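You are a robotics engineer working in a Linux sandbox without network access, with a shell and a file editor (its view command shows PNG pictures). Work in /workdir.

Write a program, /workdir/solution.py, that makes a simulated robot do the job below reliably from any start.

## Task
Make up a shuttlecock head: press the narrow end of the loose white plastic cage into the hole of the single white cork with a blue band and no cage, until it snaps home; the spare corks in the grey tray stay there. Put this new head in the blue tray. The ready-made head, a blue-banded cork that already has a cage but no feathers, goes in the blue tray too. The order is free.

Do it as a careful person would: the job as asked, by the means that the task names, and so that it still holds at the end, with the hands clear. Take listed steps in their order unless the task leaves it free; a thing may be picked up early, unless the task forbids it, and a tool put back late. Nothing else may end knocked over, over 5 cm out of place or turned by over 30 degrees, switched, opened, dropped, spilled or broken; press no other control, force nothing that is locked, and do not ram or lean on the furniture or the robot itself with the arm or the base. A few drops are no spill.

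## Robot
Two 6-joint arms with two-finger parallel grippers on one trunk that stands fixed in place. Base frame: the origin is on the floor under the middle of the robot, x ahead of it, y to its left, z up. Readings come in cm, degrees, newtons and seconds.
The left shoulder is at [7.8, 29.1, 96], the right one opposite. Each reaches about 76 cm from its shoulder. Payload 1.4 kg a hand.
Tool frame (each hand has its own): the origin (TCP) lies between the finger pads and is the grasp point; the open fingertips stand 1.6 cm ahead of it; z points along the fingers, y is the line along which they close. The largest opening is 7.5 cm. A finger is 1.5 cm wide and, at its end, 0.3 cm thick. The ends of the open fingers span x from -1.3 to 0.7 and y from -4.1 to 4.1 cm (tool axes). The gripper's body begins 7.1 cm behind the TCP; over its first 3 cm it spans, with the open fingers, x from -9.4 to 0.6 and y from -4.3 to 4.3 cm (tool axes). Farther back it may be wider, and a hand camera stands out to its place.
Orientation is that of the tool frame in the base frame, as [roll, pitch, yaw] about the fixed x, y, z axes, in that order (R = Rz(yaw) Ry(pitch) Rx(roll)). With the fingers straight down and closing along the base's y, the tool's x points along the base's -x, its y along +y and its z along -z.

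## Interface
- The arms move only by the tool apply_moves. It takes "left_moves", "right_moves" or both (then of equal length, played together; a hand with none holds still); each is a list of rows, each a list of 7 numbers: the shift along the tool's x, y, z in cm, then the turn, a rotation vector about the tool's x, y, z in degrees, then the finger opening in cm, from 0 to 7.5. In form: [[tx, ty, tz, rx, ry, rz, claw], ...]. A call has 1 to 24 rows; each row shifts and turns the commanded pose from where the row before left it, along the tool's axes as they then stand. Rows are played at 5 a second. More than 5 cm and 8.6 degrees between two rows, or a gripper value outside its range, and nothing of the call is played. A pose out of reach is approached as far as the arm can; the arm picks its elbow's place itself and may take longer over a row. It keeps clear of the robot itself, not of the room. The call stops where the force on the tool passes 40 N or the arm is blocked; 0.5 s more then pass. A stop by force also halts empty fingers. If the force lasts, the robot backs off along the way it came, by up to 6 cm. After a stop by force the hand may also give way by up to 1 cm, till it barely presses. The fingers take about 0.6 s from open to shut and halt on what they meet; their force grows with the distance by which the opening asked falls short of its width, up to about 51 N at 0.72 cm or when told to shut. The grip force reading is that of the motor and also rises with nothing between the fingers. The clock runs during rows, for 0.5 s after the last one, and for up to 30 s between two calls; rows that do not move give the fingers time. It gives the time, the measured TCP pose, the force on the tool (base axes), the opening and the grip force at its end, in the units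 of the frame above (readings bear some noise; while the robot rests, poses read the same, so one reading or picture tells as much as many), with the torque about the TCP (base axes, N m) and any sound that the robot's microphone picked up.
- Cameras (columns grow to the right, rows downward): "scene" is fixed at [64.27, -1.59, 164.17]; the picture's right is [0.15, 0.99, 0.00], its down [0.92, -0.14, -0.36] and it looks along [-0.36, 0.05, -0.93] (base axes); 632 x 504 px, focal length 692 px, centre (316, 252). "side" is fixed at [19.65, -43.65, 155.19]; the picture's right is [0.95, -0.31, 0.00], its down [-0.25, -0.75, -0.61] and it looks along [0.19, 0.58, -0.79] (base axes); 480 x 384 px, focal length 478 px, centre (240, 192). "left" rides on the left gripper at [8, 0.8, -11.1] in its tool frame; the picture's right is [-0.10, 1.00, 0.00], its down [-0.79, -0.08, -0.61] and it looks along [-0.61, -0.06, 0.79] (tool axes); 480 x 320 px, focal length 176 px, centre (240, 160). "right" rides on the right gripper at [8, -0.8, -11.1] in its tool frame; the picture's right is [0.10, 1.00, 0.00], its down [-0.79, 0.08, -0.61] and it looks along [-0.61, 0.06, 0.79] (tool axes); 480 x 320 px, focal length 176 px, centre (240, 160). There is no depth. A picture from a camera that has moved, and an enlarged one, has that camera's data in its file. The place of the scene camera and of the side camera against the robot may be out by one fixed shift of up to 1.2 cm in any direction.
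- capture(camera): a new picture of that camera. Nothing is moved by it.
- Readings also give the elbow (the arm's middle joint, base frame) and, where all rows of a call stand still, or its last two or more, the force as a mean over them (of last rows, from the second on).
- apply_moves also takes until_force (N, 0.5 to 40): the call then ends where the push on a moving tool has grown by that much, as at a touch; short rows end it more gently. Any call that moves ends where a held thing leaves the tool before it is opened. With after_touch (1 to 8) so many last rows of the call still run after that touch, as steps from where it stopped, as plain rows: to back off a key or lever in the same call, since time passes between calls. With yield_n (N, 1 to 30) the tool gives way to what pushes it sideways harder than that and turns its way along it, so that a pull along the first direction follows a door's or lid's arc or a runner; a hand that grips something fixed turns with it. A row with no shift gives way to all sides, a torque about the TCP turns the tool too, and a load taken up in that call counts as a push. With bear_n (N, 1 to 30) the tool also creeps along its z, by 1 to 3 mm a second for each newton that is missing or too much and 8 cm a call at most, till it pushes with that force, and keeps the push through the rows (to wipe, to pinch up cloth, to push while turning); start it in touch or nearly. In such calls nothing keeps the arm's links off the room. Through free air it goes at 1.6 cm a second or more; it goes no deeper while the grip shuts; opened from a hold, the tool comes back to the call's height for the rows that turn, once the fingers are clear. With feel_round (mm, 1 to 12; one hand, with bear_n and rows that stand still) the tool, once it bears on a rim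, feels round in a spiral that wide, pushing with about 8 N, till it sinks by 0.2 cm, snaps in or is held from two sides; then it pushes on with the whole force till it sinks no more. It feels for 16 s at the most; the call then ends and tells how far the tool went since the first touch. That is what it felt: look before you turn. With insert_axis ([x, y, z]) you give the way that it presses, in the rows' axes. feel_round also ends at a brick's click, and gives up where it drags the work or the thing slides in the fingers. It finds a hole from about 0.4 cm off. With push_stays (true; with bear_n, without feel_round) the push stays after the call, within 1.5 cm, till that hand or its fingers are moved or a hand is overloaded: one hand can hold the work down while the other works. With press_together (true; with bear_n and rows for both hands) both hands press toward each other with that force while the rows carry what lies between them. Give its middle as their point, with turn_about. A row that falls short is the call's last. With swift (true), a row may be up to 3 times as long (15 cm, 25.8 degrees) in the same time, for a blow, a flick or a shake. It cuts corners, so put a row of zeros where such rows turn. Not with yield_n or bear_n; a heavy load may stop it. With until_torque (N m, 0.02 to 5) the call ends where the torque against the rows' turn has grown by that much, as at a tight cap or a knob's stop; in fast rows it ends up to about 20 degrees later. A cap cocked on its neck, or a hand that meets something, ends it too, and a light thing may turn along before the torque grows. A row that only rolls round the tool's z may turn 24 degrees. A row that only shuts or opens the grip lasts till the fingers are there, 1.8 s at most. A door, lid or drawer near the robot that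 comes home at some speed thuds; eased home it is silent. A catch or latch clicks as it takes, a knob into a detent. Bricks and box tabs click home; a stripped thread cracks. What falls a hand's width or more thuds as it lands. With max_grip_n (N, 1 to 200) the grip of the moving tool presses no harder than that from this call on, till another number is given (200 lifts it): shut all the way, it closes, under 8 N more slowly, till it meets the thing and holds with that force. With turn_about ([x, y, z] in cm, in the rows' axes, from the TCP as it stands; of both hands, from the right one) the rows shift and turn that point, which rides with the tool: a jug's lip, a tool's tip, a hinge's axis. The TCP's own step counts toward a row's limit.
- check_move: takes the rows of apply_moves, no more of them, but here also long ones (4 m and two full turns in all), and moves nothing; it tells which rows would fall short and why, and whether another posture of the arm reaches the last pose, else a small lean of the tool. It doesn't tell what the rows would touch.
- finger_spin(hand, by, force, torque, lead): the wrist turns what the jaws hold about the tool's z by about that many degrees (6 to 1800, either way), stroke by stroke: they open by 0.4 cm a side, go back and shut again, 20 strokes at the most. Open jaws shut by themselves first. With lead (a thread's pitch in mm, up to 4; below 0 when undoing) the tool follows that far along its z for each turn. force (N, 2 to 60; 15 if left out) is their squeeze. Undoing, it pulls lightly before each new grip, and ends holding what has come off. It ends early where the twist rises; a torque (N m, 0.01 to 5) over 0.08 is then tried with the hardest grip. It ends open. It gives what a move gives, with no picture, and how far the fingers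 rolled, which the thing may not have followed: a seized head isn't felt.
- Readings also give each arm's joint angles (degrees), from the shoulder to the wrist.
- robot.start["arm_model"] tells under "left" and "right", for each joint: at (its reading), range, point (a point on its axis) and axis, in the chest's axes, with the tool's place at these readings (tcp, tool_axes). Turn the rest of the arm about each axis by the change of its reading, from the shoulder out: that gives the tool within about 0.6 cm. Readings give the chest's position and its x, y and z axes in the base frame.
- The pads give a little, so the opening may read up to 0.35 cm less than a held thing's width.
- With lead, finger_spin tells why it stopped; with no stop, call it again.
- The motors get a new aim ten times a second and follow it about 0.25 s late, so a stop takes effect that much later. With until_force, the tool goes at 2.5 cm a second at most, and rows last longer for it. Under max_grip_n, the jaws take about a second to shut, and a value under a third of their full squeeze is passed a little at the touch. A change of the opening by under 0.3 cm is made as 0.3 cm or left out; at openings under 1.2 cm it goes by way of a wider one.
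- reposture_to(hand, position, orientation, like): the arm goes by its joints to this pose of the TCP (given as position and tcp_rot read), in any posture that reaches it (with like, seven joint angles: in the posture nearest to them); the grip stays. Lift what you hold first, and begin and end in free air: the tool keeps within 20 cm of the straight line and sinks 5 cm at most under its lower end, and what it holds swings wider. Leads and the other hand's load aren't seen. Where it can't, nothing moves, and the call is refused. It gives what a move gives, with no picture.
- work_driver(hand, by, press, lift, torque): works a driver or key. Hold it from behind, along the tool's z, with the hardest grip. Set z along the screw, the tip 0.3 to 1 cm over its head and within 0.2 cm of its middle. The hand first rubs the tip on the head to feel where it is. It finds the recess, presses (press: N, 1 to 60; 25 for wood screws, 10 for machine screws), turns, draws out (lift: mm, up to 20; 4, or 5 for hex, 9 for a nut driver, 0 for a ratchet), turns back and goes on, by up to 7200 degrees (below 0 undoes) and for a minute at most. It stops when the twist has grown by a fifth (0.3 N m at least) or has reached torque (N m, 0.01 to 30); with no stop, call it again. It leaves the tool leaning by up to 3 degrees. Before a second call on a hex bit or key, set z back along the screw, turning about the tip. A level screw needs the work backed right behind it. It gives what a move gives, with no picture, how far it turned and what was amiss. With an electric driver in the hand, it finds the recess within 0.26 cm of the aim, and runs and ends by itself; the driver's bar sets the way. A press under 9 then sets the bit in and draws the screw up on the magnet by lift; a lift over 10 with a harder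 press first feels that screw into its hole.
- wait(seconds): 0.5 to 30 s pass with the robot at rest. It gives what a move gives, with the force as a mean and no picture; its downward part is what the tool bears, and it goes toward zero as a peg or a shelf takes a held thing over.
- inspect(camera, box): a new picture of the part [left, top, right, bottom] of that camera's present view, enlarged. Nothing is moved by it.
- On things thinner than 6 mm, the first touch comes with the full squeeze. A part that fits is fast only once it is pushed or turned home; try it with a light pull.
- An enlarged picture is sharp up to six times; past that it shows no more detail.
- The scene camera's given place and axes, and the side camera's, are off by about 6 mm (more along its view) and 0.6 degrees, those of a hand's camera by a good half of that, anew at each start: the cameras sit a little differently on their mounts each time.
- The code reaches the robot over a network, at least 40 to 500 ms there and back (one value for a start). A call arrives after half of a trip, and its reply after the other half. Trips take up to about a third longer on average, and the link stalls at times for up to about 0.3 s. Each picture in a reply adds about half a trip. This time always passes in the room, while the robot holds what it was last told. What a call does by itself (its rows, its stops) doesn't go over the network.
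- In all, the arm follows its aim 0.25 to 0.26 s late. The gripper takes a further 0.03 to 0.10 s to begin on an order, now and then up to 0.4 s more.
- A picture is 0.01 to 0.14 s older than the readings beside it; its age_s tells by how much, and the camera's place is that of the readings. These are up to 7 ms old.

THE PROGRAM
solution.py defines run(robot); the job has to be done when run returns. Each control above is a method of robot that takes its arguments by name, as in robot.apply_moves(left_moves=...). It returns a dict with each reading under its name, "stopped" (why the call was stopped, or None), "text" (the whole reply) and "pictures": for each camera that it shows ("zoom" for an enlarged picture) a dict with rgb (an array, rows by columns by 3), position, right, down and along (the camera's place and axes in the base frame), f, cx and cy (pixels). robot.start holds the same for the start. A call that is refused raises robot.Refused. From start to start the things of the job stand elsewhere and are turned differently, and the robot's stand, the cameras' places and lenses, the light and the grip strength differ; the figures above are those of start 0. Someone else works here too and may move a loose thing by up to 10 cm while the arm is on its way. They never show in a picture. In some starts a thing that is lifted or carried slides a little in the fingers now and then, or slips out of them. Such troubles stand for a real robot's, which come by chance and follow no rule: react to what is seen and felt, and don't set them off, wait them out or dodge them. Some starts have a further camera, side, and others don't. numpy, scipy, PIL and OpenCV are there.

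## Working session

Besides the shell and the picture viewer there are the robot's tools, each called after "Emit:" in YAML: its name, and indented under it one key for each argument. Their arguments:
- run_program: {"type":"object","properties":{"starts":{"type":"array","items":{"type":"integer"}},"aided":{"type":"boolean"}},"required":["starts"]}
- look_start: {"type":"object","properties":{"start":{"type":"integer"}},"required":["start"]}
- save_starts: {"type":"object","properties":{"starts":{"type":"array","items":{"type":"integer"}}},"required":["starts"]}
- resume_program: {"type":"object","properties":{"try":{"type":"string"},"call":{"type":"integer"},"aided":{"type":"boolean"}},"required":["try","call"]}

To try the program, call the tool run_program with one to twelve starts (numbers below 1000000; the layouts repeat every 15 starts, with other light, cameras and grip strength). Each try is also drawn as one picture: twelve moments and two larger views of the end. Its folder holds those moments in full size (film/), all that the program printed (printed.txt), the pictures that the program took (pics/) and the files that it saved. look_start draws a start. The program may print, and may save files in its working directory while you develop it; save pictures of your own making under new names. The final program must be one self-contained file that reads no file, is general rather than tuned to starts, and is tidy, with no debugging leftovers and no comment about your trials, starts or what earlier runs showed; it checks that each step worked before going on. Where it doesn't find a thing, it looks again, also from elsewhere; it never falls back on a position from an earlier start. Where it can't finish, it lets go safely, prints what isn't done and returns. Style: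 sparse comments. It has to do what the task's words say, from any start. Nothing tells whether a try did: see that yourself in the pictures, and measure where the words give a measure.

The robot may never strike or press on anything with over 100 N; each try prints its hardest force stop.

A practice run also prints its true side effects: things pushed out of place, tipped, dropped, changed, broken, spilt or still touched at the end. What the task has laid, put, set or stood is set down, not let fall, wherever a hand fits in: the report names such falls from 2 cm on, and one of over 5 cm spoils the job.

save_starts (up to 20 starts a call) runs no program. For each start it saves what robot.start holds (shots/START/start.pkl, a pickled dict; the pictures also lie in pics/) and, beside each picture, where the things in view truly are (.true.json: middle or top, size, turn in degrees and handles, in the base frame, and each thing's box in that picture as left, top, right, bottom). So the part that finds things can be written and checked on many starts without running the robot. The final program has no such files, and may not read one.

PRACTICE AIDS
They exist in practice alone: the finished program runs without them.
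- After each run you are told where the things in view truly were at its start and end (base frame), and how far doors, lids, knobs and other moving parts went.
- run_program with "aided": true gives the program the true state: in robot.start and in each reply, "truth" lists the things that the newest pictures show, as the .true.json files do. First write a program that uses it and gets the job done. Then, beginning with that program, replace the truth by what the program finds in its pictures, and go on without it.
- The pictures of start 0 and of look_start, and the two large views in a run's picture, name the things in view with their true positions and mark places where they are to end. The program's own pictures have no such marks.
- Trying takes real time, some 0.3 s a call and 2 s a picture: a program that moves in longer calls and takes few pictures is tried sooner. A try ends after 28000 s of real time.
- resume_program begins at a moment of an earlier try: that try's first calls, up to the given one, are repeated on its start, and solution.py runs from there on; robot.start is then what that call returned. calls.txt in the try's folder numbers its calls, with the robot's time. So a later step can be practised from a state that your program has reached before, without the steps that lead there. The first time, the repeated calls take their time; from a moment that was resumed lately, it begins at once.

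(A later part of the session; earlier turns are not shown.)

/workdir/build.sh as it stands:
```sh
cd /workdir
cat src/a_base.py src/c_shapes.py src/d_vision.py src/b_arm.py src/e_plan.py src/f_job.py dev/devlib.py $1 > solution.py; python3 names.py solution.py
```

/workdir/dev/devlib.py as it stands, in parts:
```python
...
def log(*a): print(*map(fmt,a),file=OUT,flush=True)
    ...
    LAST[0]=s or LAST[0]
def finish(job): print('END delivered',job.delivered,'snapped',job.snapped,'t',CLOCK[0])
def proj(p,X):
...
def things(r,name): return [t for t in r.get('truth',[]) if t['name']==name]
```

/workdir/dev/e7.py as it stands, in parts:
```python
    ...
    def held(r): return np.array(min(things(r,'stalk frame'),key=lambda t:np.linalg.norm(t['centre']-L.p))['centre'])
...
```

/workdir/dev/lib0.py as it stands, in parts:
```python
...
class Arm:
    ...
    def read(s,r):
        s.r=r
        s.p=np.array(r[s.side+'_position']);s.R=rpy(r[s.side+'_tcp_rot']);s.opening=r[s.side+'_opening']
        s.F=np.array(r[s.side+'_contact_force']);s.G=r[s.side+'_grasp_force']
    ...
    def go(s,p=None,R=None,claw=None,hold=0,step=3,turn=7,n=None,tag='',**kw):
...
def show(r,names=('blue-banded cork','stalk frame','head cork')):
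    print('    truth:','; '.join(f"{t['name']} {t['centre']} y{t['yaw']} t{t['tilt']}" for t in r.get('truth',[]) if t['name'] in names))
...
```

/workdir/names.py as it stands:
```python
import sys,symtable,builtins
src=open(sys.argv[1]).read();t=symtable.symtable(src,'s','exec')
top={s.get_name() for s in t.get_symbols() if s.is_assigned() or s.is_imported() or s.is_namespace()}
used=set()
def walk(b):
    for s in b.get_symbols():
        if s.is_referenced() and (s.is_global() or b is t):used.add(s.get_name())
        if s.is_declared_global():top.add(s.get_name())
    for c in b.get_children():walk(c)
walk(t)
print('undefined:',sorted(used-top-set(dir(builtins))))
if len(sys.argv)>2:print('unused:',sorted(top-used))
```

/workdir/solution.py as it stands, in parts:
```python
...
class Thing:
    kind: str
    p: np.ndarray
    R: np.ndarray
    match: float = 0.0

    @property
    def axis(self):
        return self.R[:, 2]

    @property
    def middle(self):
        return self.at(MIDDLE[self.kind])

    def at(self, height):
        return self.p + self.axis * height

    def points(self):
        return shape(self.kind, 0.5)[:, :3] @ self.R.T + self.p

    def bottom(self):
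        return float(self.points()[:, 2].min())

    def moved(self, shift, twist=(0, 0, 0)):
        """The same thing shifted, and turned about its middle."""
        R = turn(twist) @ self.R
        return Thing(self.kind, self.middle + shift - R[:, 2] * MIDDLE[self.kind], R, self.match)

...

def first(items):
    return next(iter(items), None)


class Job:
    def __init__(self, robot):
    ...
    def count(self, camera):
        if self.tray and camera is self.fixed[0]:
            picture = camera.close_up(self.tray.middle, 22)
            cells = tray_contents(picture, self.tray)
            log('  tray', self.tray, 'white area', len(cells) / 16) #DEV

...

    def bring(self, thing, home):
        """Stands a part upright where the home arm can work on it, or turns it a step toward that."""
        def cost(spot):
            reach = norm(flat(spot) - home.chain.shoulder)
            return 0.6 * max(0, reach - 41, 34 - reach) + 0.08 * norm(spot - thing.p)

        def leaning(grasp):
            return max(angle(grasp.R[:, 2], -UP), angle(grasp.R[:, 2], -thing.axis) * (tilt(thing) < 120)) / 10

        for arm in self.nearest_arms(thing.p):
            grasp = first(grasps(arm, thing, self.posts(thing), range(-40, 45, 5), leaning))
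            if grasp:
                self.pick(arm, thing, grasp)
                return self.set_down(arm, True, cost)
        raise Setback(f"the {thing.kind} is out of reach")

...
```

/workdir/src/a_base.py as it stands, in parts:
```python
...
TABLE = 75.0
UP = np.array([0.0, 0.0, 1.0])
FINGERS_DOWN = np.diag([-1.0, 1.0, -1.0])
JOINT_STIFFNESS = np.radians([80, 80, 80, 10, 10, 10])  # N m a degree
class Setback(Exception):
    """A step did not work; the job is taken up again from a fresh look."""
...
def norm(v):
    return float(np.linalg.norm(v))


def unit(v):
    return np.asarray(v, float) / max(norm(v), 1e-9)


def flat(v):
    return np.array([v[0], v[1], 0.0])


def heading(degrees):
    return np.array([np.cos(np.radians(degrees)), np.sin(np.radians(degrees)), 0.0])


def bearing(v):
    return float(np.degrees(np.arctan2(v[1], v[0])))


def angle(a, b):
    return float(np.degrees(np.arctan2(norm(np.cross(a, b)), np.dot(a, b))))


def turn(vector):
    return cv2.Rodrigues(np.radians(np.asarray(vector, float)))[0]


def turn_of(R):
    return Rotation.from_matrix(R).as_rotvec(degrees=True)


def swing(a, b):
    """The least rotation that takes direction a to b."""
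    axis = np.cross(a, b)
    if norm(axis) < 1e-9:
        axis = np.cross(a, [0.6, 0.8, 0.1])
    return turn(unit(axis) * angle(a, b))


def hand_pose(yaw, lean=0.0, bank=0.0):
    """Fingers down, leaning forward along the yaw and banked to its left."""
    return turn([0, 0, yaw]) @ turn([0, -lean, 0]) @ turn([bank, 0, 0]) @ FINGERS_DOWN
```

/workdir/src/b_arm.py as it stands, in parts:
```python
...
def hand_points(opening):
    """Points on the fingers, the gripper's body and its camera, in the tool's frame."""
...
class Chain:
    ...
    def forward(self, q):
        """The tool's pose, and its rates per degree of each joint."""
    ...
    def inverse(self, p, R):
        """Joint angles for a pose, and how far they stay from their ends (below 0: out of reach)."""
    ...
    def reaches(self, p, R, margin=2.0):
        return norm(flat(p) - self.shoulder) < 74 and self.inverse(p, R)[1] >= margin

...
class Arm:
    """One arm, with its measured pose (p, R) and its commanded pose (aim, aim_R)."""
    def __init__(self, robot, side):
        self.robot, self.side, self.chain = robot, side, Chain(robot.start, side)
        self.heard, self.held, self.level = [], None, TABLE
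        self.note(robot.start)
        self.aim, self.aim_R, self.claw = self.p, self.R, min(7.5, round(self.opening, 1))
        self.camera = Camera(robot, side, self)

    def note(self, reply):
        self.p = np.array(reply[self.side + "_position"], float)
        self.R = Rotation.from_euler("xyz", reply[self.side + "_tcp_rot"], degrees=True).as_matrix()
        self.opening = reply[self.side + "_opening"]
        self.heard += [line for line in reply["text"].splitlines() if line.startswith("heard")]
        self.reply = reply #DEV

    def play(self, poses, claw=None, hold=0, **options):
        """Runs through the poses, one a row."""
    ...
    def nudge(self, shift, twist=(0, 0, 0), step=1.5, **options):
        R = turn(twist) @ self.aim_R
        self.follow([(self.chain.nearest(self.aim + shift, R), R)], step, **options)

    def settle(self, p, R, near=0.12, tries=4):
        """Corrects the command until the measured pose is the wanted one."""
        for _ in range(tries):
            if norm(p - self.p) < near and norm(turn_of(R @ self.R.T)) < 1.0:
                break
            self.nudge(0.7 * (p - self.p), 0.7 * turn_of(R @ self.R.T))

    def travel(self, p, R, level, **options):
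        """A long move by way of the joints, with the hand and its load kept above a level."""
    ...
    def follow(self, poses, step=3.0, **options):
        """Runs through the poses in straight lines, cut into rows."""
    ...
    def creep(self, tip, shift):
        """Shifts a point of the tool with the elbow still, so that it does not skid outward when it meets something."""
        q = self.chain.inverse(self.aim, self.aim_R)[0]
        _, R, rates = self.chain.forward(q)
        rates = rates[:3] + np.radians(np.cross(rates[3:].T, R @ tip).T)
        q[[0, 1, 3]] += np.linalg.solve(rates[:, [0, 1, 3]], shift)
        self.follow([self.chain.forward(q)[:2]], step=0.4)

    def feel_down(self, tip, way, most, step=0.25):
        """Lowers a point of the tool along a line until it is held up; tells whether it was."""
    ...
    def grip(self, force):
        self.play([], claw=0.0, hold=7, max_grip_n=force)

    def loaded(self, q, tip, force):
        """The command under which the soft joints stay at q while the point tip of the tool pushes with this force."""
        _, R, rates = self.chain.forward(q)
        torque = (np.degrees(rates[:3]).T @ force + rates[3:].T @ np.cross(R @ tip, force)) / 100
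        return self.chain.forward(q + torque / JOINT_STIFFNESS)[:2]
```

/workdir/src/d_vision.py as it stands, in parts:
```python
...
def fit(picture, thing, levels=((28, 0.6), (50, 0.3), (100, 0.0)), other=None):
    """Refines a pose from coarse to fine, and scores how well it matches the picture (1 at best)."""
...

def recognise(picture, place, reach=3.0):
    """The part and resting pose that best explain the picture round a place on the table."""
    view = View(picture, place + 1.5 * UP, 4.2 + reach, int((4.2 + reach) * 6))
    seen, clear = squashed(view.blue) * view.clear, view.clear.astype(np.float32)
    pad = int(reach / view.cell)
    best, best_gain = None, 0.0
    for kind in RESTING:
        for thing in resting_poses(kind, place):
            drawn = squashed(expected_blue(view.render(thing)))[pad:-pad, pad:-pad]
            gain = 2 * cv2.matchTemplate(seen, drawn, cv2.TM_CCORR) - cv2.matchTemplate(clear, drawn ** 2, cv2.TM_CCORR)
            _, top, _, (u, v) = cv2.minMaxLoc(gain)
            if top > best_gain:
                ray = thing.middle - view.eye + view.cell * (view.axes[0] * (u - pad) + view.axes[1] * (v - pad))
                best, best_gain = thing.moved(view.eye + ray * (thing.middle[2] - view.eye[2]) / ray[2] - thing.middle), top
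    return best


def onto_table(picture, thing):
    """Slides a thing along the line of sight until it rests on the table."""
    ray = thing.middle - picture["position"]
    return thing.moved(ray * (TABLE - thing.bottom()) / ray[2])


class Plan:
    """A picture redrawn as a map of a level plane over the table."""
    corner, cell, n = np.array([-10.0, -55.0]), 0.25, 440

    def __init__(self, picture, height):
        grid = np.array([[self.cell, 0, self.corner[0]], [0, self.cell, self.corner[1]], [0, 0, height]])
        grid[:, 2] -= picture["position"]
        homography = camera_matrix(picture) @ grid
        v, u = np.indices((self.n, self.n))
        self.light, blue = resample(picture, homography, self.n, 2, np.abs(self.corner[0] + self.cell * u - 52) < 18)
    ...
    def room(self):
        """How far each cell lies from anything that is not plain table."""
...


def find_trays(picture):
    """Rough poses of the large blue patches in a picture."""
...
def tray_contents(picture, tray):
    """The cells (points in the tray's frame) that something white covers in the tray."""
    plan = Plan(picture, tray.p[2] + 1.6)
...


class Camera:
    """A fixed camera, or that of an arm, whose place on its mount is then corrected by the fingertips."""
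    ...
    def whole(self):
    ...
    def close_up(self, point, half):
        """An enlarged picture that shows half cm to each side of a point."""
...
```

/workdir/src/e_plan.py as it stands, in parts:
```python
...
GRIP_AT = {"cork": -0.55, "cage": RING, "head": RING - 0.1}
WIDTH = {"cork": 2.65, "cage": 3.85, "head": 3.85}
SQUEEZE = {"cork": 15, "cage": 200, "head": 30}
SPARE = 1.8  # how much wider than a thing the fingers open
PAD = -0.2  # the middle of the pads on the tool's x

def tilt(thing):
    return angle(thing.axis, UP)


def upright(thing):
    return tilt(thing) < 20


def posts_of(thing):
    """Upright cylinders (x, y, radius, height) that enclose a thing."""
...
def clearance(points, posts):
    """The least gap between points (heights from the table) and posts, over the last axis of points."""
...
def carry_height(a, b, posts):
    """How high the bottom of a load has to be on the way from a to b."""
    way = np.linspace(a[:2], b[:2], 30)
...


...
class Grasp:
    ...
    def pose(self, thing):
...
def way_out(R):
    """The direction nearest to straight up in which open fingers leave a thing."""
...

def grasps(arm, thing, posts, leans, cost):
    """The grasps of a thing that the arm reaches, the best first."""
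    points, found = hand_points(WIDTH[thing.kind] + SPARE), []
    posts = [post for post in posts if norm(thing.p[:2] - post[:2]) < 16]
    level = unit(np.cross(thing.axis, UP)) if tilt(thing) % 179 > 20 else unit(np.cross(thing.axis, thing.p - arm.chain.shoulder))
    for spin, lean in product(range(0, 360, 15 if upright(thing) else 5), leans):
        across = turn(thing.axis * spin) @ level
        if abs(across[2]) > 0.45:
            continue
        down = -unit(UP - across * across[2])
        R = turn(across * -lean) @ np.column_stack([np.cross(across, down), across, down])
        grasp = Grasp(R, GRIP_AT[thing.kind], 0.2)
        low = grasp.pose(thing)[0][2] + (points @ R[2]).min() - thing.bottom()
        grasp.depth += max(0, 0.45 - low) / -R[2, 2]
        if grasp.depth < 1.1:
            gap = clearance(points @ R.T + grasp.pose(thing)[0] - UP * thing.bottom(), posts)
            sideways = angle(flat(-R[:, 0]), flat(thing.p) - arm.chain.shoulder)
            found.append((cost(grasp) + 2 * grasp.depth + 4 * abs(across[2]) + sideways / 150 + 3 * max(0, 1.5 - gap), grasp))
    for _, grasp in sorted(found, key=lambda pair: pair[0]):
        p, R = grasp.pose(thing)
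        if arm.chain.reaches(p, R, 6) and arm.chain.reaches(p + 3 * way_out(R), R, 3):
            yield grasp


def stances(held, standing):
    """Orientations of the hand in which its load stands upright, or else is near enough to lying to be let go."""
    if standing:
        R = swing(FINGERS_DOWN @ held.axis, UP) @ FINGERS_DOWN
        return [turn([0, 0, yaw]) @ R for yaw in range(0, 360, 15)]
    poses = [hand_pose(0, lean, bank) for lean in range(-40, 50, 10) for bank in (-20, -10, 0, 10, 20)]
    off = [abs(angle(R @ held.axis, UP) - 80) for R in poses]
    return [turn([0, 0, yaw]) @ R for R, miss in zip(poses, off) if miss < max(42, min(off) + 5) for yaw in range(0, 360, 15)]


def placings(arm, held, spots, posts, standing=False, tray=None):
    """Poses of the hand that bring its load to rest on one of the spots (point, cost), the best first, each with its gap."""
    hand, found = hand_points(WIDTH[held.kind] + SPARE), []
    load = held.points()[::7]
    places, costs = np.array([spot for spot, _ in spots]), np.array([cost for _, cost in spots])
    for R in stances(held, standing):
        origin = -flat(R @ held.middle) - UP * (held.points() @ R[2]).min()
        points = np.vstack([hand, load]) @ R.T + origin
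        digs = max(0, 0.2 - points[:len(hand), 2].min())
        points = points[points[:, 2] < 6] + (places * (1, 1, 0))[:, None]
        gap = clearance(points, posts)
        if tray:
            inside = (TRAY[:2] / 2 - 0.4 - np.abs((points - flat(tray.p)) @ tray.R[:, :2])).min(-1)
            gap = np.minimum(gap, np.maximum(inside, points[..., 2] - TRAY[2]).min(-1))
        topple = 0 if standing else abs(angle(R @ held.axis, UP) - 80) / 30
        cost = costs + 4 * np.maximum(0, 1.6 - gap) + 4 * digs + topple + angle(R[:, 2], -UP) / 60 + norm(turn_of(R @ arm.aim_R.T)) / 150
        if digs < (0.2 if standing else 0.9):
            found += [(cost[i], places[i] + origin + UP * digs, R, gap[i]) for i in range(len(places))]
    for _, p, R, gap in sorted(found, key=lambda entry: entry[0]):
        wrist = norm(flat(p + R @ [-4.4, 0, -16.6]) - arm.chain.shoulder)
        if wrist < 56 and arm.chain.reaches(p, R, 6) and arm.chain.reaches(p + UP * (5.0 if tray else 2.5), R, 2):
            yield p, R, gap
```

```bash
cd /workdir && cp -r src src_v1 && cat > src/c_shapes.py <<'EOF'
# ---------------------------------------------------------------- shapes
# A part's origin is where cork and cage meet; its z runs from the cork to the cage's wide end.

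PEG, RING, CORK = 0.52, 3.25, 2.3
TRAY = np.array([15.0, 11.0, 3.5])
MIDDLE = {"cage": 1.6, "cork": -0.7, "head": 0.7, "tray": 2.0}
HALF = {"cage": 3.1, "cork": 2.1, "head": 4.0, "tray": 11.0}
RESTING = {"cork": (0, 28, 57, 78, 180), "cage": (0, 79, 180), "head": (0, 81, 180)}
PLASTIC, WHITE, BLUE, TAN, HOLE = range(5)
CHROMA = np.array([0.06, 0.07, 0.45, -0.2, -0.12])

# Bands round the axis: radius and height at one edge, the same at the other, paint, density.
CAGE_BANDS = [(0, -PEG, 0.6, -PEG, PLASTIC, 2.3), (0.6, -PEG, 0.6, 0, PLASTIC, 2.3), (0, 0.04, 1.21, 0.04, PLASTIC, 2.6),
              (1.21, 0, 1.34, 0.99, PLASTIC, 0.5), (1.76, 3.05, 1.9, 3.05, PLASTIC, 0.8),
              (1.83, 3.05, 1.92, 3.42, PLASTIC, 1.7), (1.85, 3.42, 1.99, 3.42, PLASTIC, 0.8)]
DOME = [(1.3 * np.sin(a), -1.0 - 1.3 * np.cos(a)) for a in np.linspace(0, np.pi / 2, 7)]
CORK_BANDS = [(*low, *high, WHITE, 1) for low, high in zip(DOME, DOME[1:])] + [
    (1.3, -1.0, 1.3, -0.47, WHITE, 1), (1.325, -0.47, 1.325, -0.03, BLUE, 1), (1.3, -0.03, 1.3, 0, WHITE, 1),
    (1.3, 0, 1.125, 0, WHITE, 1), (1.125, 0, 0.59, 0, TAN, 1), (0.59, 0, 0, 0, HOLE, 1)]


def lathe(r0, z0, r1, z1, paint, density, step):
    """Samples of a band; each is a point, its normal times its area, an area seen from all sides, and a paint."""
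    m = int(np.ceil(np.hypot(r1 - r0, z1 - z0) / step))
    rings = []
    for i, t in enumerate((np.arange(m) + 0.5) / m):
        r, z = r0 + t * (r1 - r0), z0 + t * (z1 - z0)
        n = max(4, int(np.ceil(2 * np.pi * r / step)))
        a = (np.arange(n) + 0.38 * i) * 2 * np.pi / n
        c, s, k = np.cos(a), np.sin(a), density * 2 * np.pi * r / n / m
        rings.append(np.stack(np.broadcast_arrays(r * c, r * s, z, k * (z1 - z0) * c, k * (z1 - z0) * s, k * (r0 - r1), 0, paint), 1))
    return rings


def ribs(step):
    n = int(3.3 / step)
    t = (np.arange(n) + 0.5) / n
    strands = []
    for a, (out, side) in product(np.arange(8) * np.pi / 4, ((0.068, 0), (-0.068, 0), (0, 0.068), (0, -0.068))):
        r = 1.108 + 0.765 * t + out
        x, y = r * np.cos(a) - side * np.sin(a), r * np.sin(a) + side * np.cos(a)
        strands.append(np.stack(np.broadcast_arrays(x, y, 3.38 * t, 0, 0, 0, 0.155 / n, PLASTIC), 1))
    return strands


def block(size, step):
    """Samples of the top and the walls of a box."""
    n = np.ceil(size / step).astype(int)
    faces = []
    for axis, sign in ((0, 1), (0, -1), (1, 1), (1, -1), (2, 1)):
        ticks = [[sign / 2] if i == axis else (np.arange(n[i]) + 0.5) / n[i] - 0.5 for i in range(3)]
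        points = (np.stack(np.meshgrid(*ticks), -1).reshape(-1, 3) + UP / 2) * size
        rest = np.r_[np.eye(3)[axis] * sign * np.prod(size) / size[axis] / len(points), 0, BLUE]
        faces.append(np.c_[points, np.tile(rest, (len(points), 1))])
    return faces


@lru_cache(None)
def shape(kind, step):
    if kind == "tray":
        return np.vstack(block(TRAY, step))
    if kind == "head":
        return np.vstack([shape("cage", step), shape("cork", step)])
    rings = [ring for band in (CAGE_BANDS if kind == "cage" else CORK_BANDS) for ring in lathe(*band, step)]
    return np.vstack(rings + (ribs(step) if kind == "cage" else []))


@dataclass(eq=False)
class Thing:
    kind: str
    p: np.ndarray
    R: np.ndarray
    match: float = 0.0

    @property
    def axis(self):
        return self.R[:, 2]

    @property
    def tilt(self):
        return angle(self.axis, UP)

    @property
    def upright(self):
        return self.tilt < 15

    @property
    def middle(self):
        return self.at(MIDDLE[self.kind])

    def at(self, height):
        return self.p + self.axis * height

    def points(self):
        return shape(self.kind, 0.5)[:, :3] @ self.R.T + self.p

    def bottom(self):
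        return float(self.points()[:, 2].min())

    def taken_for(self, kind):
        return Thing(kind, self.p, self.R, self.match)

    def moved(self, shift, twist=(0, 0, 0)):
        """The same thing shifted, and turned about its middle."""
        R = turn(twist) @ self.R
        return Thing(self.kind, self.middle + shift - R[:, 2] * MIDDLE[self.kind], R, self.match)

    def seen_from(self, p, R):
        return Thing(self.kind, R.T @ (self.p - p), R.T @ self.R, self.match)

    def carried(self, p, R):
        return Thing(self.kind, R @ self.p + p, R @ self.R, self.match)


EOF
python3 - <<'EOF'
import re
p='/workdir/src/e_plan.py';s=open(p).read()
s=s.replace('''def tilt(thing):
    return angle(thing.axis, UP)


def upright(thing):
    return tilt(thing) < 20


''','''def first(items):
    return next(iter(items), None)


''').replace('tilt(thing)','thing.tilt').replace('upright(thing)','thing.upright')
s=s.replace("def grasps(arm, thing, posts, leans, cost):","def grasps(arm, thing, posts, leans, cost=lambda grasp: 0):")
s=s.replace('''    poses = [hand_pose(0, lean, bank) for lean in range(-40, 50, 10) for bank in (-20, -10, 0, 10, 20)]
    off = [abs(angle(R @ held.axis, UP) - 80) for R in poses]
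    return [turn([0, 0, yaw]) @ R for R, miss in zip(poses, off) if miss < max(42, min(off) + 5) for yaw in range(0, 360, 15)]
''','''    poses = [hand_pose(0, lean, bank) for lean in range(-30, 50, 10) for bank in (-20, -10, 0, 10, 20)]
    return [turn([0, 0, yaw]) @ R for R in poses for yaw in range(0, 360, 15)]
''').replace('"""Orientations of the hand in which its load stands upright, or else is near enough to lying to be let go."""','"""Orientations of the hand in which to let go of its load."""')
s=s.replace('''        topple = 0 if standing else abs(angle(R @ held.axis, UP) - 80) / 30
''','''        topple = 0 if standing else abs(angle(R @ held.axis, UP) - 80) / 35
''')
open(p,'w').write(s)

p='/workdir/src/b_arm.py';s=open(p).read()
s=s.replace('''        self.heard, self.held, self.level = [], None, TABLE
''','''        self.held, self.level, self.heard_snap = None, TABLE, False
''').replace('''        self.heard += [line for line in reply["text"].splitlines() if line.startswith("heard")]
''','''        self.heard_snap |= any(line.startswith("heard") and "snap" in line for line in reply["text"].splitlines())
''')
s=s.replace('''    def note(self, reply):''','''    @property
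    def load(self):
        """The held thing in the base frame."""
        return self.held and self.held.carried(self.p, self.R)

    def distance(self, point):
        return norm(flat(point) - self.chain.shoulder)

    def note(self, reply):''')
i=s.index("    def loaded(self, q, tip, force):")
s=s[:i]+'''    def give(self, tip, force):
        """How far the soft joints yield when a point of the tool pushes with this force."""
        _, R, rates = self.chain.forward(self.chain.inverse(self.p, self.R)[0])
        return (np.degrees(rates[:3]).T @ force + rates[3:].T @ np.cross(R @ tip, force)) / 100 / JOINT_STIFFNESS

    def pushing(self, tip, way):
        """The force along a line that the joints' lag behind their command amounts to."""
        lag = self.chain.inverse(self.aim, self.aim_R)[0] - self.chain.inverse(self.p, self.R)[0]
        each = self.give(tip, way)[:3]
        return float(lag[:3] @ each / (each @ each))

    def push(self, tip, way, forces, step=2.5):
        """Pushes along a line with each of the forces in turn, and with none across it."""
        q, each = self.chain.inverse(self.p, self.R)[0], self.give(tip, way)
        self.follow([self.chain.forward(q + force * each)[:2] for force in forces], step)


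'''
open(p,'w').write(s)

p='/workdir/src/d_vision.py';s=open(p).read()
s=s.replace('''class Plan:
''','''def levelled(tray, height):
    return Thing("tray", flat(tray.middle) + UP * height, turn([0, 0, bearing(tray.R[:, 0])]), tray.match)


class Plan:
''')
open(p,'w').write(s)
EOF
cat > src/f_job.py <<'EOF'
# ---------------------------------------------------------------- the job

SURE = {"cork": 0.85, "cage": 0.82, "head": 0.85, "tray": 0.72}
FINE, WIDE = ((50, 0.3), (100, 0.0)), ((20, 1.2), (32, 0.6), (50, 0.3), (100, 0.0))
PRESS_LEAN = 14  # puts the wrist in line with the cage
PRESS_FORCES = (9, 12, 15, 17, 19, 21, 23, 25, 27, 29, 31)
HEAD_AREA = 12.0


class Table:
    """What is known of the things on the table."""

    def __init__(self, arms):
        self.arms, self.things, self.spots = arms, [], []
        self.tray, self.contents, self.room = None, np.zeros((0, 3)), np.zeros((Plan.n, Plan.n))

    def found(self, kind):
        return sorted((thing for thing in self.things if thing.kind == kind), key=lambda thing: -thing.match)

    def forget(self, thing):
        self.things = [other for other in self.things if other is not thing]
        self.spots = [spot for spot in self.spots if norm(flat(thing.middle - spot)) > HALF[thing.kind]]

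    def in_range(self, point):
        return point[0] > 20 and min(arm.distance(point) for arm in self.arms) < 69

    def in_tray(self, point):
        return bool(self.tray) and (np.abs((point - self.tray.p) @ self.tray.R[:, :2]) < TRAY[:2] / 2 + 0.5).all()

    def posts(self, without=None):
        known = self.things + ([self.tray] if self.tray else [])
        strange = [spot for spot in self.spots if all(norm(flat(thing.middle - spot)) > HALF[thing.kind] for thing in known)]
        return [post for thing in known if thing is not without for post in posts_of(thing)] + [(x, y, 1.6, 2.6) for x, y, _ in strange]

    def free_spots(self, cost):
        """The best places on the open table, with their cost."""
        posts, spots = self.posts(), []
        for v, u in zip(*np.nonzero(self.room[::6, ::6] > 2.5)):
            spot = np.r_[Plan.corner + 6 * Plan.cell * np.array([u, v]), TABLE]
            gap = min([self.room[6 * v, 6 * u]] + [norm(spot[:2] - post[:2]) - post[2] for post in posts])
            if gap > 2.5 and self.in_range(spot):
                spots.append((spot, cost(spot) + max(0, 6.5 - gap)))
        return sorted(spots, key=lambda pair: pair[1])[:25]

    def scan(self, camera):
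        """Adds what one camera shows."""
        picture = camera.whole()
        plan = Plan(picture, TABLE + 1.5)
        if not self.tray:
            trays = [fit(picture, tray, ((40, 2), (70, 1))) for tray in find_trays(picture) if self.in_range(tray.p)]
            best = max(trays, key=lambda tray: tray.match, default=None)
            if best and best.match > SURE["tray"]:
                self.tray = levelled(onto_table(picture, best), TABLE)
                self.contents = tray_contents(picture, self.tray)
        loads = [arm.load for arm in self.arms if arm.held]
        spots = [spot for spot in plan.spots() if self.in_range(spot) and not self.in_tray(spot)
                 and all(norm(flat(load.middle - spot)) > 5 for load in loads)][:24]
        if not camera.arm:
            self.spots = self.spots or spots
            self.room = np.maximum(self.room, plan.room())
        for spot in spots:
            if any(norm(flat(thing.middle - spot)) < (6 if camera.arm else 3.3) for thing in self.things):
                continue
            guess = recognise(picture, spot, 2.0)
            if guess and fit(picture, guess, ((40, 0.5),)).match > 0.55:
                close = camera.close_up(guess.middle, 6.5)
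                thing = onto_table(close, fit(close, recognise(close, flat(guess.middle) + UP * TABLE, 1.5) or guess))
                log('  candidate', camera.name, thing) #DEV
                resting = min(abs(thing.tilt - tilt) for tilt in RESTING[thing.kind]) < 15
                new = all(norm(thing.middle - other.middle) > 2.4 for other in self.things + loads)
                if thing.match > SURE[thing.kind] and resting and new and not self.in_tray(thing.middle):
                    self.things.append(thing)


class Job:
    def __init__(self, robot):
        self.arms = [Arm(robot, side) for side in ("left", "right")]
        self.fixed = [Camera(robot, name) for name in sorted(robot.start["pictures"]) if name not in ("left", "right")]
        self.table, self.vertical = Table(self.arms), UP
        self.laid, self.regrasps = 0, 0

    @property
    def snapped(self):
        return any(arm.heard_snap for arm in self.arms)

    def nearest_arms(self, point):
        return sorted(self.arms, key=lambda arm: arm.distance(point))

    # -- looking

    def park(self, arm):
        """Takes a hand out of the cameras' view; a loaded one stays low."""
        outward = np.sign(arm.chain.shoulder[1])
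        if arm.held:
            aside = arm.chain.shoulder + 36 * heading(-8 * outward)
            plan = self.placing(arm, False, lambda spot: 0.3 * norm(flat(spot) - aside))
            return self.carry(arm, *plan, 2.5)
        goal = arm.chain.shoulder + 27 * heading(25 * outward) + UP * (TABLE + 22)
        if norm(goal - arm.aim) > 1:
            if arm.aim[2] < TABLE + 10:
                arm.nudge(way_out(arm.R) * (TABLE + 10 - arm.aim[2]), step=2.0)
            arm.travel(goal, hand_pose(-40 * outward), TABLE + 8, claw=7.5)

    def heads_in_tray(self):
        area = len(self.table.contents) * Plan.cell ** 2 / HEAD_AREA
        return 0 if area < 0.3 else 2 if area > (1.15 if self.laid > 1 else 1.5) else 1

    def accounted_for(self):
        kinds = [thing.kind for thing in self.table.things + [arm.held for arm in self.arms if arm.held]]
        pairs = not self.snapped and "cork" in kinds and "cage" in kinds
        return bool(self.table.tray) and kinds.count("head") + self.heads_in_tray() + pairs >= 2

    def survey(self):
        """Looks over the table, from more and more places until everything is accounted for."""
        for arm in self.arms:
            self.park(arm)
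        self.table = Table(self.arms)
        free = [arm for arm in self.arms if not arm.held]
        for camera in self.fixed + [arm.camera for arm in free]:
            self.table.scan(camera)
            if self.accounted_for():
                return
        for arm in free if len(free) == 2 else []:
            outward = np.sign(arm.chain.shoulder[1])
            for yaw, reach, lean in ((-55, 36, 0), (-25, 46, 15), (10, 38, 0)):
                goal = arm.chain.shoulder + reach * heading(yaw * outward) + UP * (TABLE + 15)
                arm.travel(goal, hand_pose(yaw * outward, lean), TABLE + 10)
                self.table.scan(arm.camera)
                if self.accounted_for():
                    return
            self.park(arm)

    def closer_look(self, arm, thing):
        """Finds a thing again with the hand's camera."""
        picture = arm.camera.close_up(thing.middle, 8.5)
        place = flat(thing.middle) + UP * arm.level
        seen = fit(picture, thing.moved(UP * (arm.level - thing.bottom())), WIDE[:2], arm.load)
        if seen.match < SURE[thing.kind]:
            seen = recognise(picture, place, 4.0, [thing.kind]) or seen
        seen = fit(arm.camera.close_up(seen.middle, HALF[seen.kind] + 1.2), seen, other=arm.load)
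        log('  closer', seen) #DEV
        if seen.match < SURE[thing.kind] or angle(seen.axis, thing.axis) > 18 or abs(seen.bottom() - TABLE) > 2.5:
            raise Setback(f"the {thing.kind} is not where it was")
        return seen

    def track(self, arm, thing):
        seen = fit(arm.camera.close_up(thing.middle, HALF[thing.kind] + 1.2), thing)
        log('  track', seen, 'shift', seen.middle - thing.middle) #DEV
        if seen.match < 0.72 or norm(seen.middle - thing.middle) > 1.5:
            raise Setback(f"the {thing.kind} has moved")
        return seen

    def check_held(self, arm):
        """Measures how the load sits in the hand."""
        if arm.opening < 1.0:
            raise Setback(f"the {arm.held.kind} has slipped out")
        picture = arm.camera.close_up(arm.load.middle, HALF[arm.held.kind] + 1.6)
        tries = []
        for shift, pivot in product(((0, 0, 0), (0, 0, 1.2), (1.2, 0, 0), (-1.2, 0, 0)), (0, 30, -30)):
            tries.append(fit(picture, arm.held.moved(shift, (0, pivot, 0)).carried(arm.p, arm.R), WIDE))
            if tries[-1].match > 0.8:
                break
        seen = max(tries, key=lambda thing: thing.match).seen_from(arm.p, arm.R)
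        log('  held', seen, 'grip at', seen.at(GRIP_AT[seen.kind]), len(tries), 'spin', bearing(seen.R[:, 0]) % 22.5, 'o', arm.opening) #DEV
        if seen.match > 0.6 and norm(seen.middle - arm.held.middle) < 3 and abs(seen.middle[1]) < 1.2:
            arm.held = seen
            return True
        return False

    # -- handling

    def pick(self, arm, thing, grasp):
        self.park(self.arms[arm is self.arms[0]])
        p, R = grasp.pose(thing)
        arm.travel(p + 7.5 * way_out(R), R, TABLE + 8, claw=7.5)
        arm.camera.whole()
        seen = self.closer_look(arm, thing)
        p, R = grasp.pose(seen)
        if not arm.chain.reaches(p, R, 1.5) or norm(flat(seen.middle - thing.middle)) > 4:
            raise Setback(f"the {thing.kind} has moved")
        arm.nudge(p + 3.5 * way_out(R) - arm.p, turn_of(R @ arm.R.T), claw=WIDTH[thing.kind] + SPARE)
        for back in (1.2, 0.0):
            seen = self.track(arm, seen)
            p, R = grasp.pose(seen)
            arm.settle(p + (back + 1.8) * way_out(R), R, near=0.5, tries=2 if back else 0)
            arm.nudge(p + back * way_out(R) - arm.p, turn_of(R @ arm.R.T), step=0.7)
        arm.settle(p, R, near=0.2, tries=3)
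        arm.grip(SQUEEZE[thing.kind])
        if not -0.7 < arm.opening - WIDTH[thing.kind] < 0.35:
            raise Setback(f"the fingers missed the {thing.kind}")
        arm.held, arm.level = seen.seen_from(arm.p, arm.R), seen.bottom()
        log('  picked; level', arm.level, 'mount', arm.camera.offsets[-1:]) #DEV
        self.vertical = seen.axis if seen.upright else UP
        self.table.forget(thing)
        arm.nudge(2.6 * UP)
        self.check_held(arm)

    def carry(self, arm, p, R, above):
        """Brings the load to a height above the pose in which it would rest."""
        level = arm.level + carry_height(arm.p, p, self.table.posts()) + 0.6
        rise = level - arm.held.carried(arm.aim, arm.aim_R).bottom()
        if rise > 0.2:
            arm.nudge(UP * rise)
        arm.travel(p + UP * max(above, level - arm.held.carried(p, R).bottom()), R, level)

    def lower(self, arm, p, R):
        """Lowers the load to a pose, and on until something bears it."""
        arm.settle(p + UP * max(1.5, arm.p[2] - p[2]), R, near=0.4, tries=2)
        arm.nudge(p + 1.5 * UP - arm.p, turn_of(R @ arm.R.T), step=0.8)
        touched = arm.feel_down(arm.held.middle, -UP, arm.p[2] - p[2] + 1.8)
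        log('  touched', touched, 'above nominal', arm.p[2] - p[2]) #DEV
        if not touched:
            raise Setback(f"nothing bears the {arm.held.kind}")

    def release(self, arm):
        width, middle, arm.held = arm.opening, arm.held.middle, None
        arm.creep(middle, 0.4 * UP)
        for more in (0.5, SPARE):
            arm.play([], claw=round(min(7.5, width + more), 2), hold=2)
        arm.nudge(6 * way_out(arm.R), step=1.0)

    def placing(self, arm, standing, cost):
        """A pose that rests the load on the open table, standing if that is wanted and the hand can do it."""
        spots = [(flat(spot) + UP * arm.level, c) for spot, c in self.table.free_spots(cost)]
        for upright in (standing, False) if spots else ():
            for p, R, _ in placings(arm, arm.held, spots, self.table.posts(), upright):
                return p, R
        raise Setback("there is no free place on the table")

    def stand_on_table(self, arm, standing, cost):
        for _ in range(3):
            p, R = self.placing(arm, standing, cost)
            before = arm.held
            self.carry(arm, p, R, 2.0)
            self.check_held(arm)
            if angle(before.axis, arm.held.axis) < 8:
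                break
        if arm.held.carried(p, R).upright:
            R = swing(R @ arm.held.axis, self.vertical) @ R
        self.lower(arm, p + UP * (arm.level - arm.held.carried(p, R).bottom()), R)

    def set_down(self, arm, home):
        """Puts the load where the home arm can work on it: a head lying, a part standing."""
        def cost(spot):
            reach = home.distance(spot)
            return 0.6 * (max(0, reach - 45) if arm.held.kind == "head" else max(0, reach - 40, 34 - reach)) + 0.08 * norm(spot - arm.p)

        self.stand_on_table(arm, arm.held.kind != "head", cost)
        self.release(arm)

    # -- the tray

    def tray_placing(self, arm, tray):
        contents = self.table.contents[::max(1, len(self.table.contents) // 30)]
        posts = [(*(tray.p + tray.R @ cell)[:2], 0.6, 3.0) for cell in contents]
        away = np.sign((tray.p - arm.chain.shoulder) @ tray.R[:, 0])
        spots = [(tray.p + tray.R @ [u, v, 0.3], 0.0 if posts else 0.7 * max(0, 3.0 - abs(u)) - 0.05 * u * away)
                 for u in np.arange(-4, 4.1, 0.8) for v in np.arange(-2, 2.1, 1.0)]
        return first(placings(arm, arm.held, spots, posts, tray=tray))

    def deliver(self, arm):
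        """Lays the held head in the tray, or on the table for the arm that is nearer to it."""
        nearer = self.nearest_arms(self.table.tray.p)[0]
        plan = self.tray_placing(arm, self.table.tray)
        log('  tray plan', plan and (plan[0], turn_of(plan[1] @ FINGERS_DOWN), plan[2])) #DEV
        if not plan or plan[2] < 1.0 and nearer is not arm:
            return self.set_down(arm, nearer)
        self.carry(arm, *plan[:2], TRAY[2] + 1.0)
        self.check_held(arm)
        guess = self.table.tray.moved(UP * (arm.level - TABLE))
        tray = fit(arm.camera.whole(), guess, ((30, 3), (60, 1.5)), arm.load)
        log('  tray by hand', tray, 'shift', tray.p - guess.p) #DEV
        if tray.match < SURE["tray"] or norm(tray.p - guess.p) > 5:
            raise Setback("the tray is not where it was")
        tray = levelled(tray, tray.p[2])
        plan = self.tray_placing(arm, tray)
        if not plan:
            return self.set_down(arm, nearer)
        p, R, _ = plan
        log('  tray plan', p, turn_of(R @ FINGERS_DOWN), plan[2]) #DEV
        arm.travel(p + UP * (TRAY[2] + 1.0), R, tray.p[2] + TRAY[2] + 1.3)
        self.lower(arm, p, R)
        self.laid += 1
        self.release(arm)

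    def fetch(self, head):
        nearest = self.nearest_arms(head.p)[0]
        for arm in self.nearest_arms(self.table.tray.p):
            for steepest in (15, 40) if arm is nearest else (15,):
                leans = range(-steepest, steepest + 1, 5)
                grasp = first(grasps(arm, head, self.table.posts(head), leans, lambda g: angle(g.R[:, 2], -UP) / 20))
                if grasp:
                    return self.pick(arm, head, grasp)
        raise Setback("the head is out of reach")

    # -- the new head

    def press_pose(self, arm, cork):
        """A clear pose of the hand over the cork, near enough for the arm to be steady."""
        for aside in (0, -20, 20, -40, 40) if cork.upright and 27 < arm.distance(cork.p) < 44.5 else ():
            R = hand_pose(bearing(cork.p - arm.chain.shoulder) + aside, PRESS_LEAN)
            p = flat(cork.p) + UP * (TABLE + CORK + RING) - R @ [PAD, 0, 0.2]
            if arm.chain.reaches(p, R, 10) and clearance(hand_points(4.0) @ R.T + p - UP * TABLE, self.table.posts(cork)) > 0.5:
                return R
        return None

    def well_held(self, arm):
        x, _, z = arm.held.at(RING)
        lean = np.degrees(np.arctan2(-arm.held.axis[0], -arm.held.axis[2]))
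        slack = 1 + 0.3 * self.regrasps
        return abs(x - PAD) < 0.55 * slack and abs(z) < 0.7 * slack and abs(arm.held.axis[1]) < 0.08 * slack and abs(lean - 12) < 10 * slack

    def line_up(self, arm, cork):
        """Brings the peg to just above the hole, watching both in the same picture; gives the cork's pose."""
        up = cork.axis
        for step in range(16):
            picture = arm.camera.close_up((arm.load.at(1.0) + cork.p) / 2, 3.6 + norm(arm.load.p - cork.p) / 3)
            cage = fit(picture, arm.load, FINE)
            if cage.match < 0.7 or angle(cage.axis, arm.load.axis) > 4:
                raise Setback("the cage has moved in the hand")
            arm.held = cage.seen_from(arm.p, arm.R)
            cork = fit(picture, cork, FINE, cage)
            if cork.match < 0.7 or angle(cork.axis, up) > 8:
                raise Setback("the cork has moved")
            tip = cage.at(-PEG)
            gap = (tip - cork.p) @ up
            if gap > 1.2:
                up = unit(up + cork.axis)
            aside, twist = cork.p + up * gap - tip, turn_of(swing(cage.axis, up))
            log('  line', f'gap {gap:.2f}', 'aside', aside, 'twist', twist, f'm {cage.match:.2f} {cork.match:.2f}') #DEV
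            if gap < 0.5 and norm(aside) < 0.07 + 0.005 * step:
                return cork.moved(np.zeros(3), turn_of(swing(cork.axis, up))) if False else Thing("cork", cork.p, swing(cork.axis, up) @ cork.R)
            drop = np.clip(gap - 0.33, -0.5, 0.5 if gap > 1 else 0.25)
            if gap > 1.2 or norm(twist) > 3:
                arm.nudge(aside - up * drop - np.cross(np.radians(twist), tip - arm.p), twist)
            else:
                arm.creep(arm.held.at(-PEG), 0.8 * aside - up * drop)
        raise Setback("the peg does not come over the hole")

    def seat(self, arm, cork):
        """Feels the peg into the hole under a light load; tells whether it went in."""
        tip, way, stuck = arm.held.at(-PEG), -cork.axis, 0
        for _ in range(18):
            gone = arm.load.at(-PEG) - cork.p
            depth, force = gone @ way, arm.pushing(tip, way)
            aside = gone - way * depth
            log('  seat', f'depth {depth:.2f} force {force:.1f} aside', aside) #DEV
            if self.snapped or depth > 0.27 and force > 3.0 and norm(aside) < 0.35:
                return True
            if norm(aside) > 0.8 or depth > 1.0:
                break
            stuck += force > 2.6
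            probe = 0.12 * heading(130 * stuck) * (stuck > 2)
            shift = 0.8 * (probe - aside) + way * (0.2 if force < 3.3 else -0.1 if force > 4.5 else 0)
            arm.creep(tip, shift - 0.07 * unit(flat(arm.p) - arm.chain.shoulder) * (2 < force < 3.3))
        return False

    def in_line(self, arm):
        """Whether the cork sits square under the held cage, and that stands upright."""
        picture = arm.camera.close_up(arm.load.at(0.3), 4.0)
        cage = fit(picture, arm.load.taken_for("cage"), FINE)
        cork = fit(picture, cage.taken_for("cork").moved(-0.12 * cage.axis), FINE, cage)
        log('  in line', cage.seen_from(arm.p, arm.R), 'cork', cork.seen_from(cage.p, cage.R), 'tilt', angle(cage.axis, self.vertical)) #DEV
        if cage.match > 0.7:
            arm.held = cage.seen_from(arm.p, arm.R).taken_for(arm.held.kind)
        square = angle(cork.axis, cage.axis) < 6 and norm(cork.p - cage.p) < 0.35
        return min(cage.match, cork.match) > 0.6 and square and angle(cage.axis, self.vertical) < 9

    def press(self, arm):
        """Short pushes along the cage, each harder than the last, until it snaps."""
        for force in PRESS_FORCES:
            if self.snapped or not self.in_line(arm):
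                break
            arm.push(arm.held.at(-CORK), -arm.load.axis, (force, force, 4))
            log('  pushed', force, 'snap', self.snapped) #DEV
        arm.push(arm.held.at(-CORK), -arm.load.axis, (0,), step=0.7)

    def lift_off(self, arm):
        """Raises the cage, and sees whether the cork comes along."""
        arm.nudge(arm.p + 2.6 * self.vertical - arm.aim, step=0.6)
        head = fit(arm.camera.close_up(arm.load.at(0.5), 5.0), arm.load.taken_for("head"), FINE)
        joined = head.match > 0.75 and norm(head.p - arm.load.p) < 0.5
        log('  lift off', head.seen_from(arm.p, arm.R), joined) #DEV
        arm.held = arm.held.taken_for("head" if joined or self.snapped else "cage")
        return arm.held.kind == "head"

    def assemble(self, arm, cork, R):
        """Presses the held cage into the cork."""
        R = swing(R @ arm.held.axis, self.vertical) @ R
        self.carry(arm, flat(cork.p) + UP * (arm.level + CORK) - R @ arm.held.at(-PEG), R, 3.0)
        self.check_held(arm)
        if not self.well_held(arm):
            raise Setback("the cage has slid in the fingers")
        seen = cork
        for _ in range(4):
            seen = self.closer_look(arm, seen)
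            if not seen.upright or norm(flat(seen.p - cork.p)) > 3.5:
                raise Setback("the cork has moved")
            self.vertical = seen.axis
            R = swing(arm.load.axis, seen.axis) @ arm.R
            arm.nudge(seen.at(2.0) - R @ arm.held.at(-PEG) - arm.p, turn_of(R @ arm.R.T), step=0.8)
            if self.seat(arm, self.line_up(arm, seen)):
                self.press(arm)
            if self.lift_off(arm):
                return self.table.forget(cork)
        raise Setback("the cage does not go into the cork")

    def bring(self, thing):
        """Picks up a part that lies or stands badly, so that it can be stood up."""
        def leaning(grasp):
            return max(angle(grasp.R[:, 2], -UP), angle(grasp.R[:, 2], -thing.axis) * (thing.tilt < 120)) / 10

        for arm in self.nearest_arms(thing.p):
            grasp = first(grasps(arm, thing, self.table.posts(thing), range(-40, 45, 5), leaning))
            if grasp:
                self.pick(arm, thing, grasp)
                return self.set_down(arm, self.home)
        raise Setback(f"the {thing.kind} is out of reach")

    def make_head(self, cork, cage):
        self.home = self.nearest_arms((cork.p + cage.p) / 2)[0]
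        if self.press_pose(self.home, cork) is None:
            return self.bring(cork)
        grasp = cage.upright and first(grasps(self.home, cage, self.table.posts(cage), [PRESS_LEAN]))
        if not grasp:
            return self.bring(cage)
        self.pick(self.home, cage, grasp)

    # -- the whole

    def go_on_with(self, arm):
        """Takes a held thing to where it belongs."""
        cork = first(self.table.found("cork"))
        if arm.held.kind == "cage" and cork:
            R = self.press_pose(arm, cork)
            if R is not None and self.well_held(arm):
                self.assemble(arm, cork, R)
            else:
                self.regrasps += R is not None
        if arm.held.kind == "head" and not self.snapped and self.heads_in_tray():
            self.stand_on_table(arm, True, lambda spot: 0.6 * abs(arm.distance(spot) - 37) + 0.08 * norm(spot - arm.p))
            self.press(arm)
            self.lift_off(arm)
            if not self.snapped:
                raise Setback("the cage does not snap home")
        if arm.held.kind == "head" and self.table.tray:
            self.deliver(arm)
        else:
            self.set_down(arm, arm)

    def step(self):
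        """Looks, and does the next thing; tells whether the job is done."""
        self.survey()
        log('SURVEY', *self.table.things, self.table.tray, 'area', len(self.table.contents) / 16) #DEV
        head, cork, cage = (first(self.table.found(kind)) for kind in ("head", "cork", "cage"))
        if not any(arm.held for arm in self.arms):
            if not self.table.tray:
                raise Setback("the blue tray was not found")
            if self.snapped and self.heads_in_tray() == 2:
                return True
            if head:
                self.fetch(head)
            elif cork and cage and not self.snapped:
                self.make_head(cork, cage)
            else:
                raise Setback("a part was not found")
        for arm in self.arms:
            if arm.held:
                self.go_on_with(arm)
        return False

    def recover(self):
        """Eases off whatever a hand was doing."""
        for arm in self.arms:
            if arm.opening < 1.0:
                arm.held = None
            if not arm.held and arm.claw == 0:
                arm.play([], claw=round(min(7.5, max(arm.opening + SPARE, 4.0)), 2), hold=3)
            if arm.held:
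                arm.follow([(arm.p, arm.R)])
                arm.nudge(UP * max(0, arm.level + 4 - arm.load.bottom()), step=0.7)
                self.check_held(arm)


def run(robot):
    job, setbacks = Job(robot), 0
    for _ in range(12):
        try:
            if job.step():
                break
        except Setback as setback:
            print("SETBACK", setback)
            log("SETBACK", setback) #DEV
            setbacks += 1
            if setbacks > 4:
                break
            job.recover()
    finish(job) #DEV
EOF
python3 - <<'EOF'
p='/workdir/src/f_job.py';s=open(p).read()
s=s.replace('return cork.moved(np.zeros(3), turn_of(swing(cork.axis, up))) if False else Thing(','return Thing(')
s=s.replace('''    def bring(self, thing):''','''    def bring(self, thing, home):''').replace("self.set_down(arm, self.home)","self.set_down(arm, home)").replace("self.bring(cork)","self.bring(cork, home)").replace("self.bring(cage)","self.bring(cage, home)").replace("self.home","home")
open(p,'w').write(s)
p='/workdir/src/d_vision.py';s=open(p).read()
s=s.replace("def recognise(picture, place, reach=3.0):","def recognise(picture, place, reach, kinds=tuple(RESTING)):").replace("    for kind in RESTING:\n","    for kind in kinds:\n")
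open(p,'w').write(s)
p='/workdir/dev/devlib.py';s=open(p).read()
s=s.replace("print('END delivered',job.delivered,'snapped',job.snapped,'t',CLOCK[0])","print('END laid',job.laid,'in tray',job.heads_in_tray(),'area',len(job.table.contents)/16,'snapped',job.snapped,'t',CLOCK[0],'cpu',round(time.process_time()))")
open(p,'w').write(s)
EOF
bash build.sh
```

```text
undefined: []
```

```bash
cd /workdir && python3 - <<'EOF'
p='/workdir/src/f_job.py';s=open(p).read()
s=s.replace("self.laid, self.regrasps = 0, 0","self.laid, self.regrasps, self.begun = 0, 0, False")
s=s.replace('''        """Presses the held cage into the cork."""
''','''        """Presses the held cage into the cork."""
        self.begun = True
''').replace('not self.snapped and self.heads_in_tray():','self.begun and not self.snapped and self.heads_in_tray():')
open(p,'w').write(s)
EOF
cat > show.sh <<'EOF'
# show.sh runs/NNN_startK : the log without plain moves and repeated truth
grep -v '^    \[.* o[0-9.]*  $' $1/log.txt | grep -v '^      truth' | cut -c1-${2:-170}
EOF
bash build.sh
```

```text
undefined: []
```

Emit:
run_program:
  starts: [3,0]
  aided: true

```text
start 3: the program ran to its end; ended at 122 s after 75 calls; force stops 0; side effects: none; picture: runs/018_start3/film.png
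truly, at the start (base frame, cm): blue-banded cork middle [41.6, 8.1, 76.1], turned 46.0 degrees; heads tray middle [36.7, -20.3, 76.7], turned 37.0 degrees; head cork middle [57.3, 11.1, 76.3], turned 84.0 degrees; stalk frame middle [45.0, 15.0, 77.0], turned -90.0 degrees; stalk frame middle [57.6, 13.7, 76.6], turned 84.0 degrees; clear tape roll middle [57.7, -5.2, 75.7], turned -90.0 degrees; feather middle [46.7, 43.0, 76.1], turned -140.0 degrees; feather middle [47.7, 43.1, 76.2], turned -145.0 degrees; feather middle [61.9, -22.0, 75.2], turned -98.0 degrees; feather middle [46.0, 43.3, 75.2], turned -170.0 degrees; feather middle [46.2, 45.0, 75.2], turned -172.0 degrees; feather middle [63.5, -21.7, 75.3], turned -85.0 degrees; black-banded cork middle [65.4, 5.1, 76.2], turned -31.0 degrees; feather middle [50.0, 43.8, 75.9], turned 173.0 degrees; cork band middle [66.1, 4.6, 76.4], turned -31.0 degrees; feather middle [44.1, 47.5, 76.1], turned -122.0 degrees
truly, at the end (base frame, cm): blue-banded cork middle [41.6, 8.1, 76.1], turned 46.0 degrees; heads tray middle [36.7, -20.3, 76.7], turned 37.0 degrees; head cork middle [57.3, 11.1, 76.3], turned 84.0 degrees; stalk frame middle [57.6, 13.7, 76.6], turned 84.0 degrees; stalk frame middle [45.0, 15.0, 77.0], turned -90.0 degrees; black-banded cork middle [65.4, 5.1, 76.2], turned -31.0 degrees; cork band middle [66.1, 4.6, 76.4], turned -31.0 degrees; bare cork middle [64.4, -0.5, 76.3], turned -90.0 degrees; clear tape roll middle [57.7, -5.2, 75.7], turned -90.0 degrees; cork label middle [80.1, 22.6, 77.1], turned -50.0 degrees; cork band middle [80.1, 22.6, 76.8], turned -90.0 degrees; loose cork band middle [80.2, 20.6, 75.2], turned 2.0 degrees; labelled cork middle [80.1, 22.6, 76.0],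 turned -90.0 degrees; black-banded cork middle [81.2, 24.8, 76.0], turned -90.0 degrees; white feather middle [78.8, -2.0, 78.0], turned -100.0 degrees; white feather middle [78.6, -2.1, 77.2], turned -100.0 degrees
SETBACK the head has moved
SETBACK the head has moved
SETBACK the head has moved
SETBACK the head has moved
SETBACK the head has moved
END laid 0 in tray 1 area 8.4375 snapped False t 121.2 cpu 25

start 0: the program ran to its end; ended at 248 s after 169 calls; force stops 0; side effects: none; picture: runs/018_start0/film.png
truly, at the start (base frame, cm): blue-banded cork middle [52.7, 9.5, 76.1], turned 122.0 degrees; heads tray middle [37.2, -15.8, 76.7], turned 20.0 degrees; head cork middle [57.3, 16.1, 76.3], turned 84.0 degrees; stalk frame middle [45.0, 20.0, 77.0], turned -90.0 degrees; stalk frame middle [57.6, 18.7, 76.6], turned 84.0 degrees; clear tape roll middle [57.7, -0.2, 75.7], turned -90.0 degrees; feather middle [61.9, -17.0, 75.2], turned -98.0 degrees; feather middle [46.7, 48.0, 76.1], turned -140.0 degrees; feather middle [47.7, 48.1, 76.2], turned -145.0 degrees; feather middle [46.0, 48.3, 75.2], turned -170.0 degrees; bare cork middle [64.4, 4.5, 76.3], turned -90.0 degrees; feather middle [63.5, -16.7, 75.3], turned -85.0 degrees; black-banded cork middle [65.4, 10.1, 76.2], turned -31.0 degrees
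truly, at the end (base frame, cm): blue-banded cork middle [42.5, -14.8, 76.7], turned -169.0 degrees; heads tray middle [38.1, -15.8, 76.7], turned 21.0 degrees; head cork middle [36.1, -20.6, 76.7], turned 86.0 degrees; stalk frame middle [36.1, -18.0, 77.1], turned 86.0 degrees; stalk frame middle [42.0, -12.2, 77.1], turned 5.0 degrees; feather middle [61.9, -17.0, 75.2], turned -98.0 degrees
END laid 2 in tray 2 area 26.375 snapped True t 247.8 cpu 44
```

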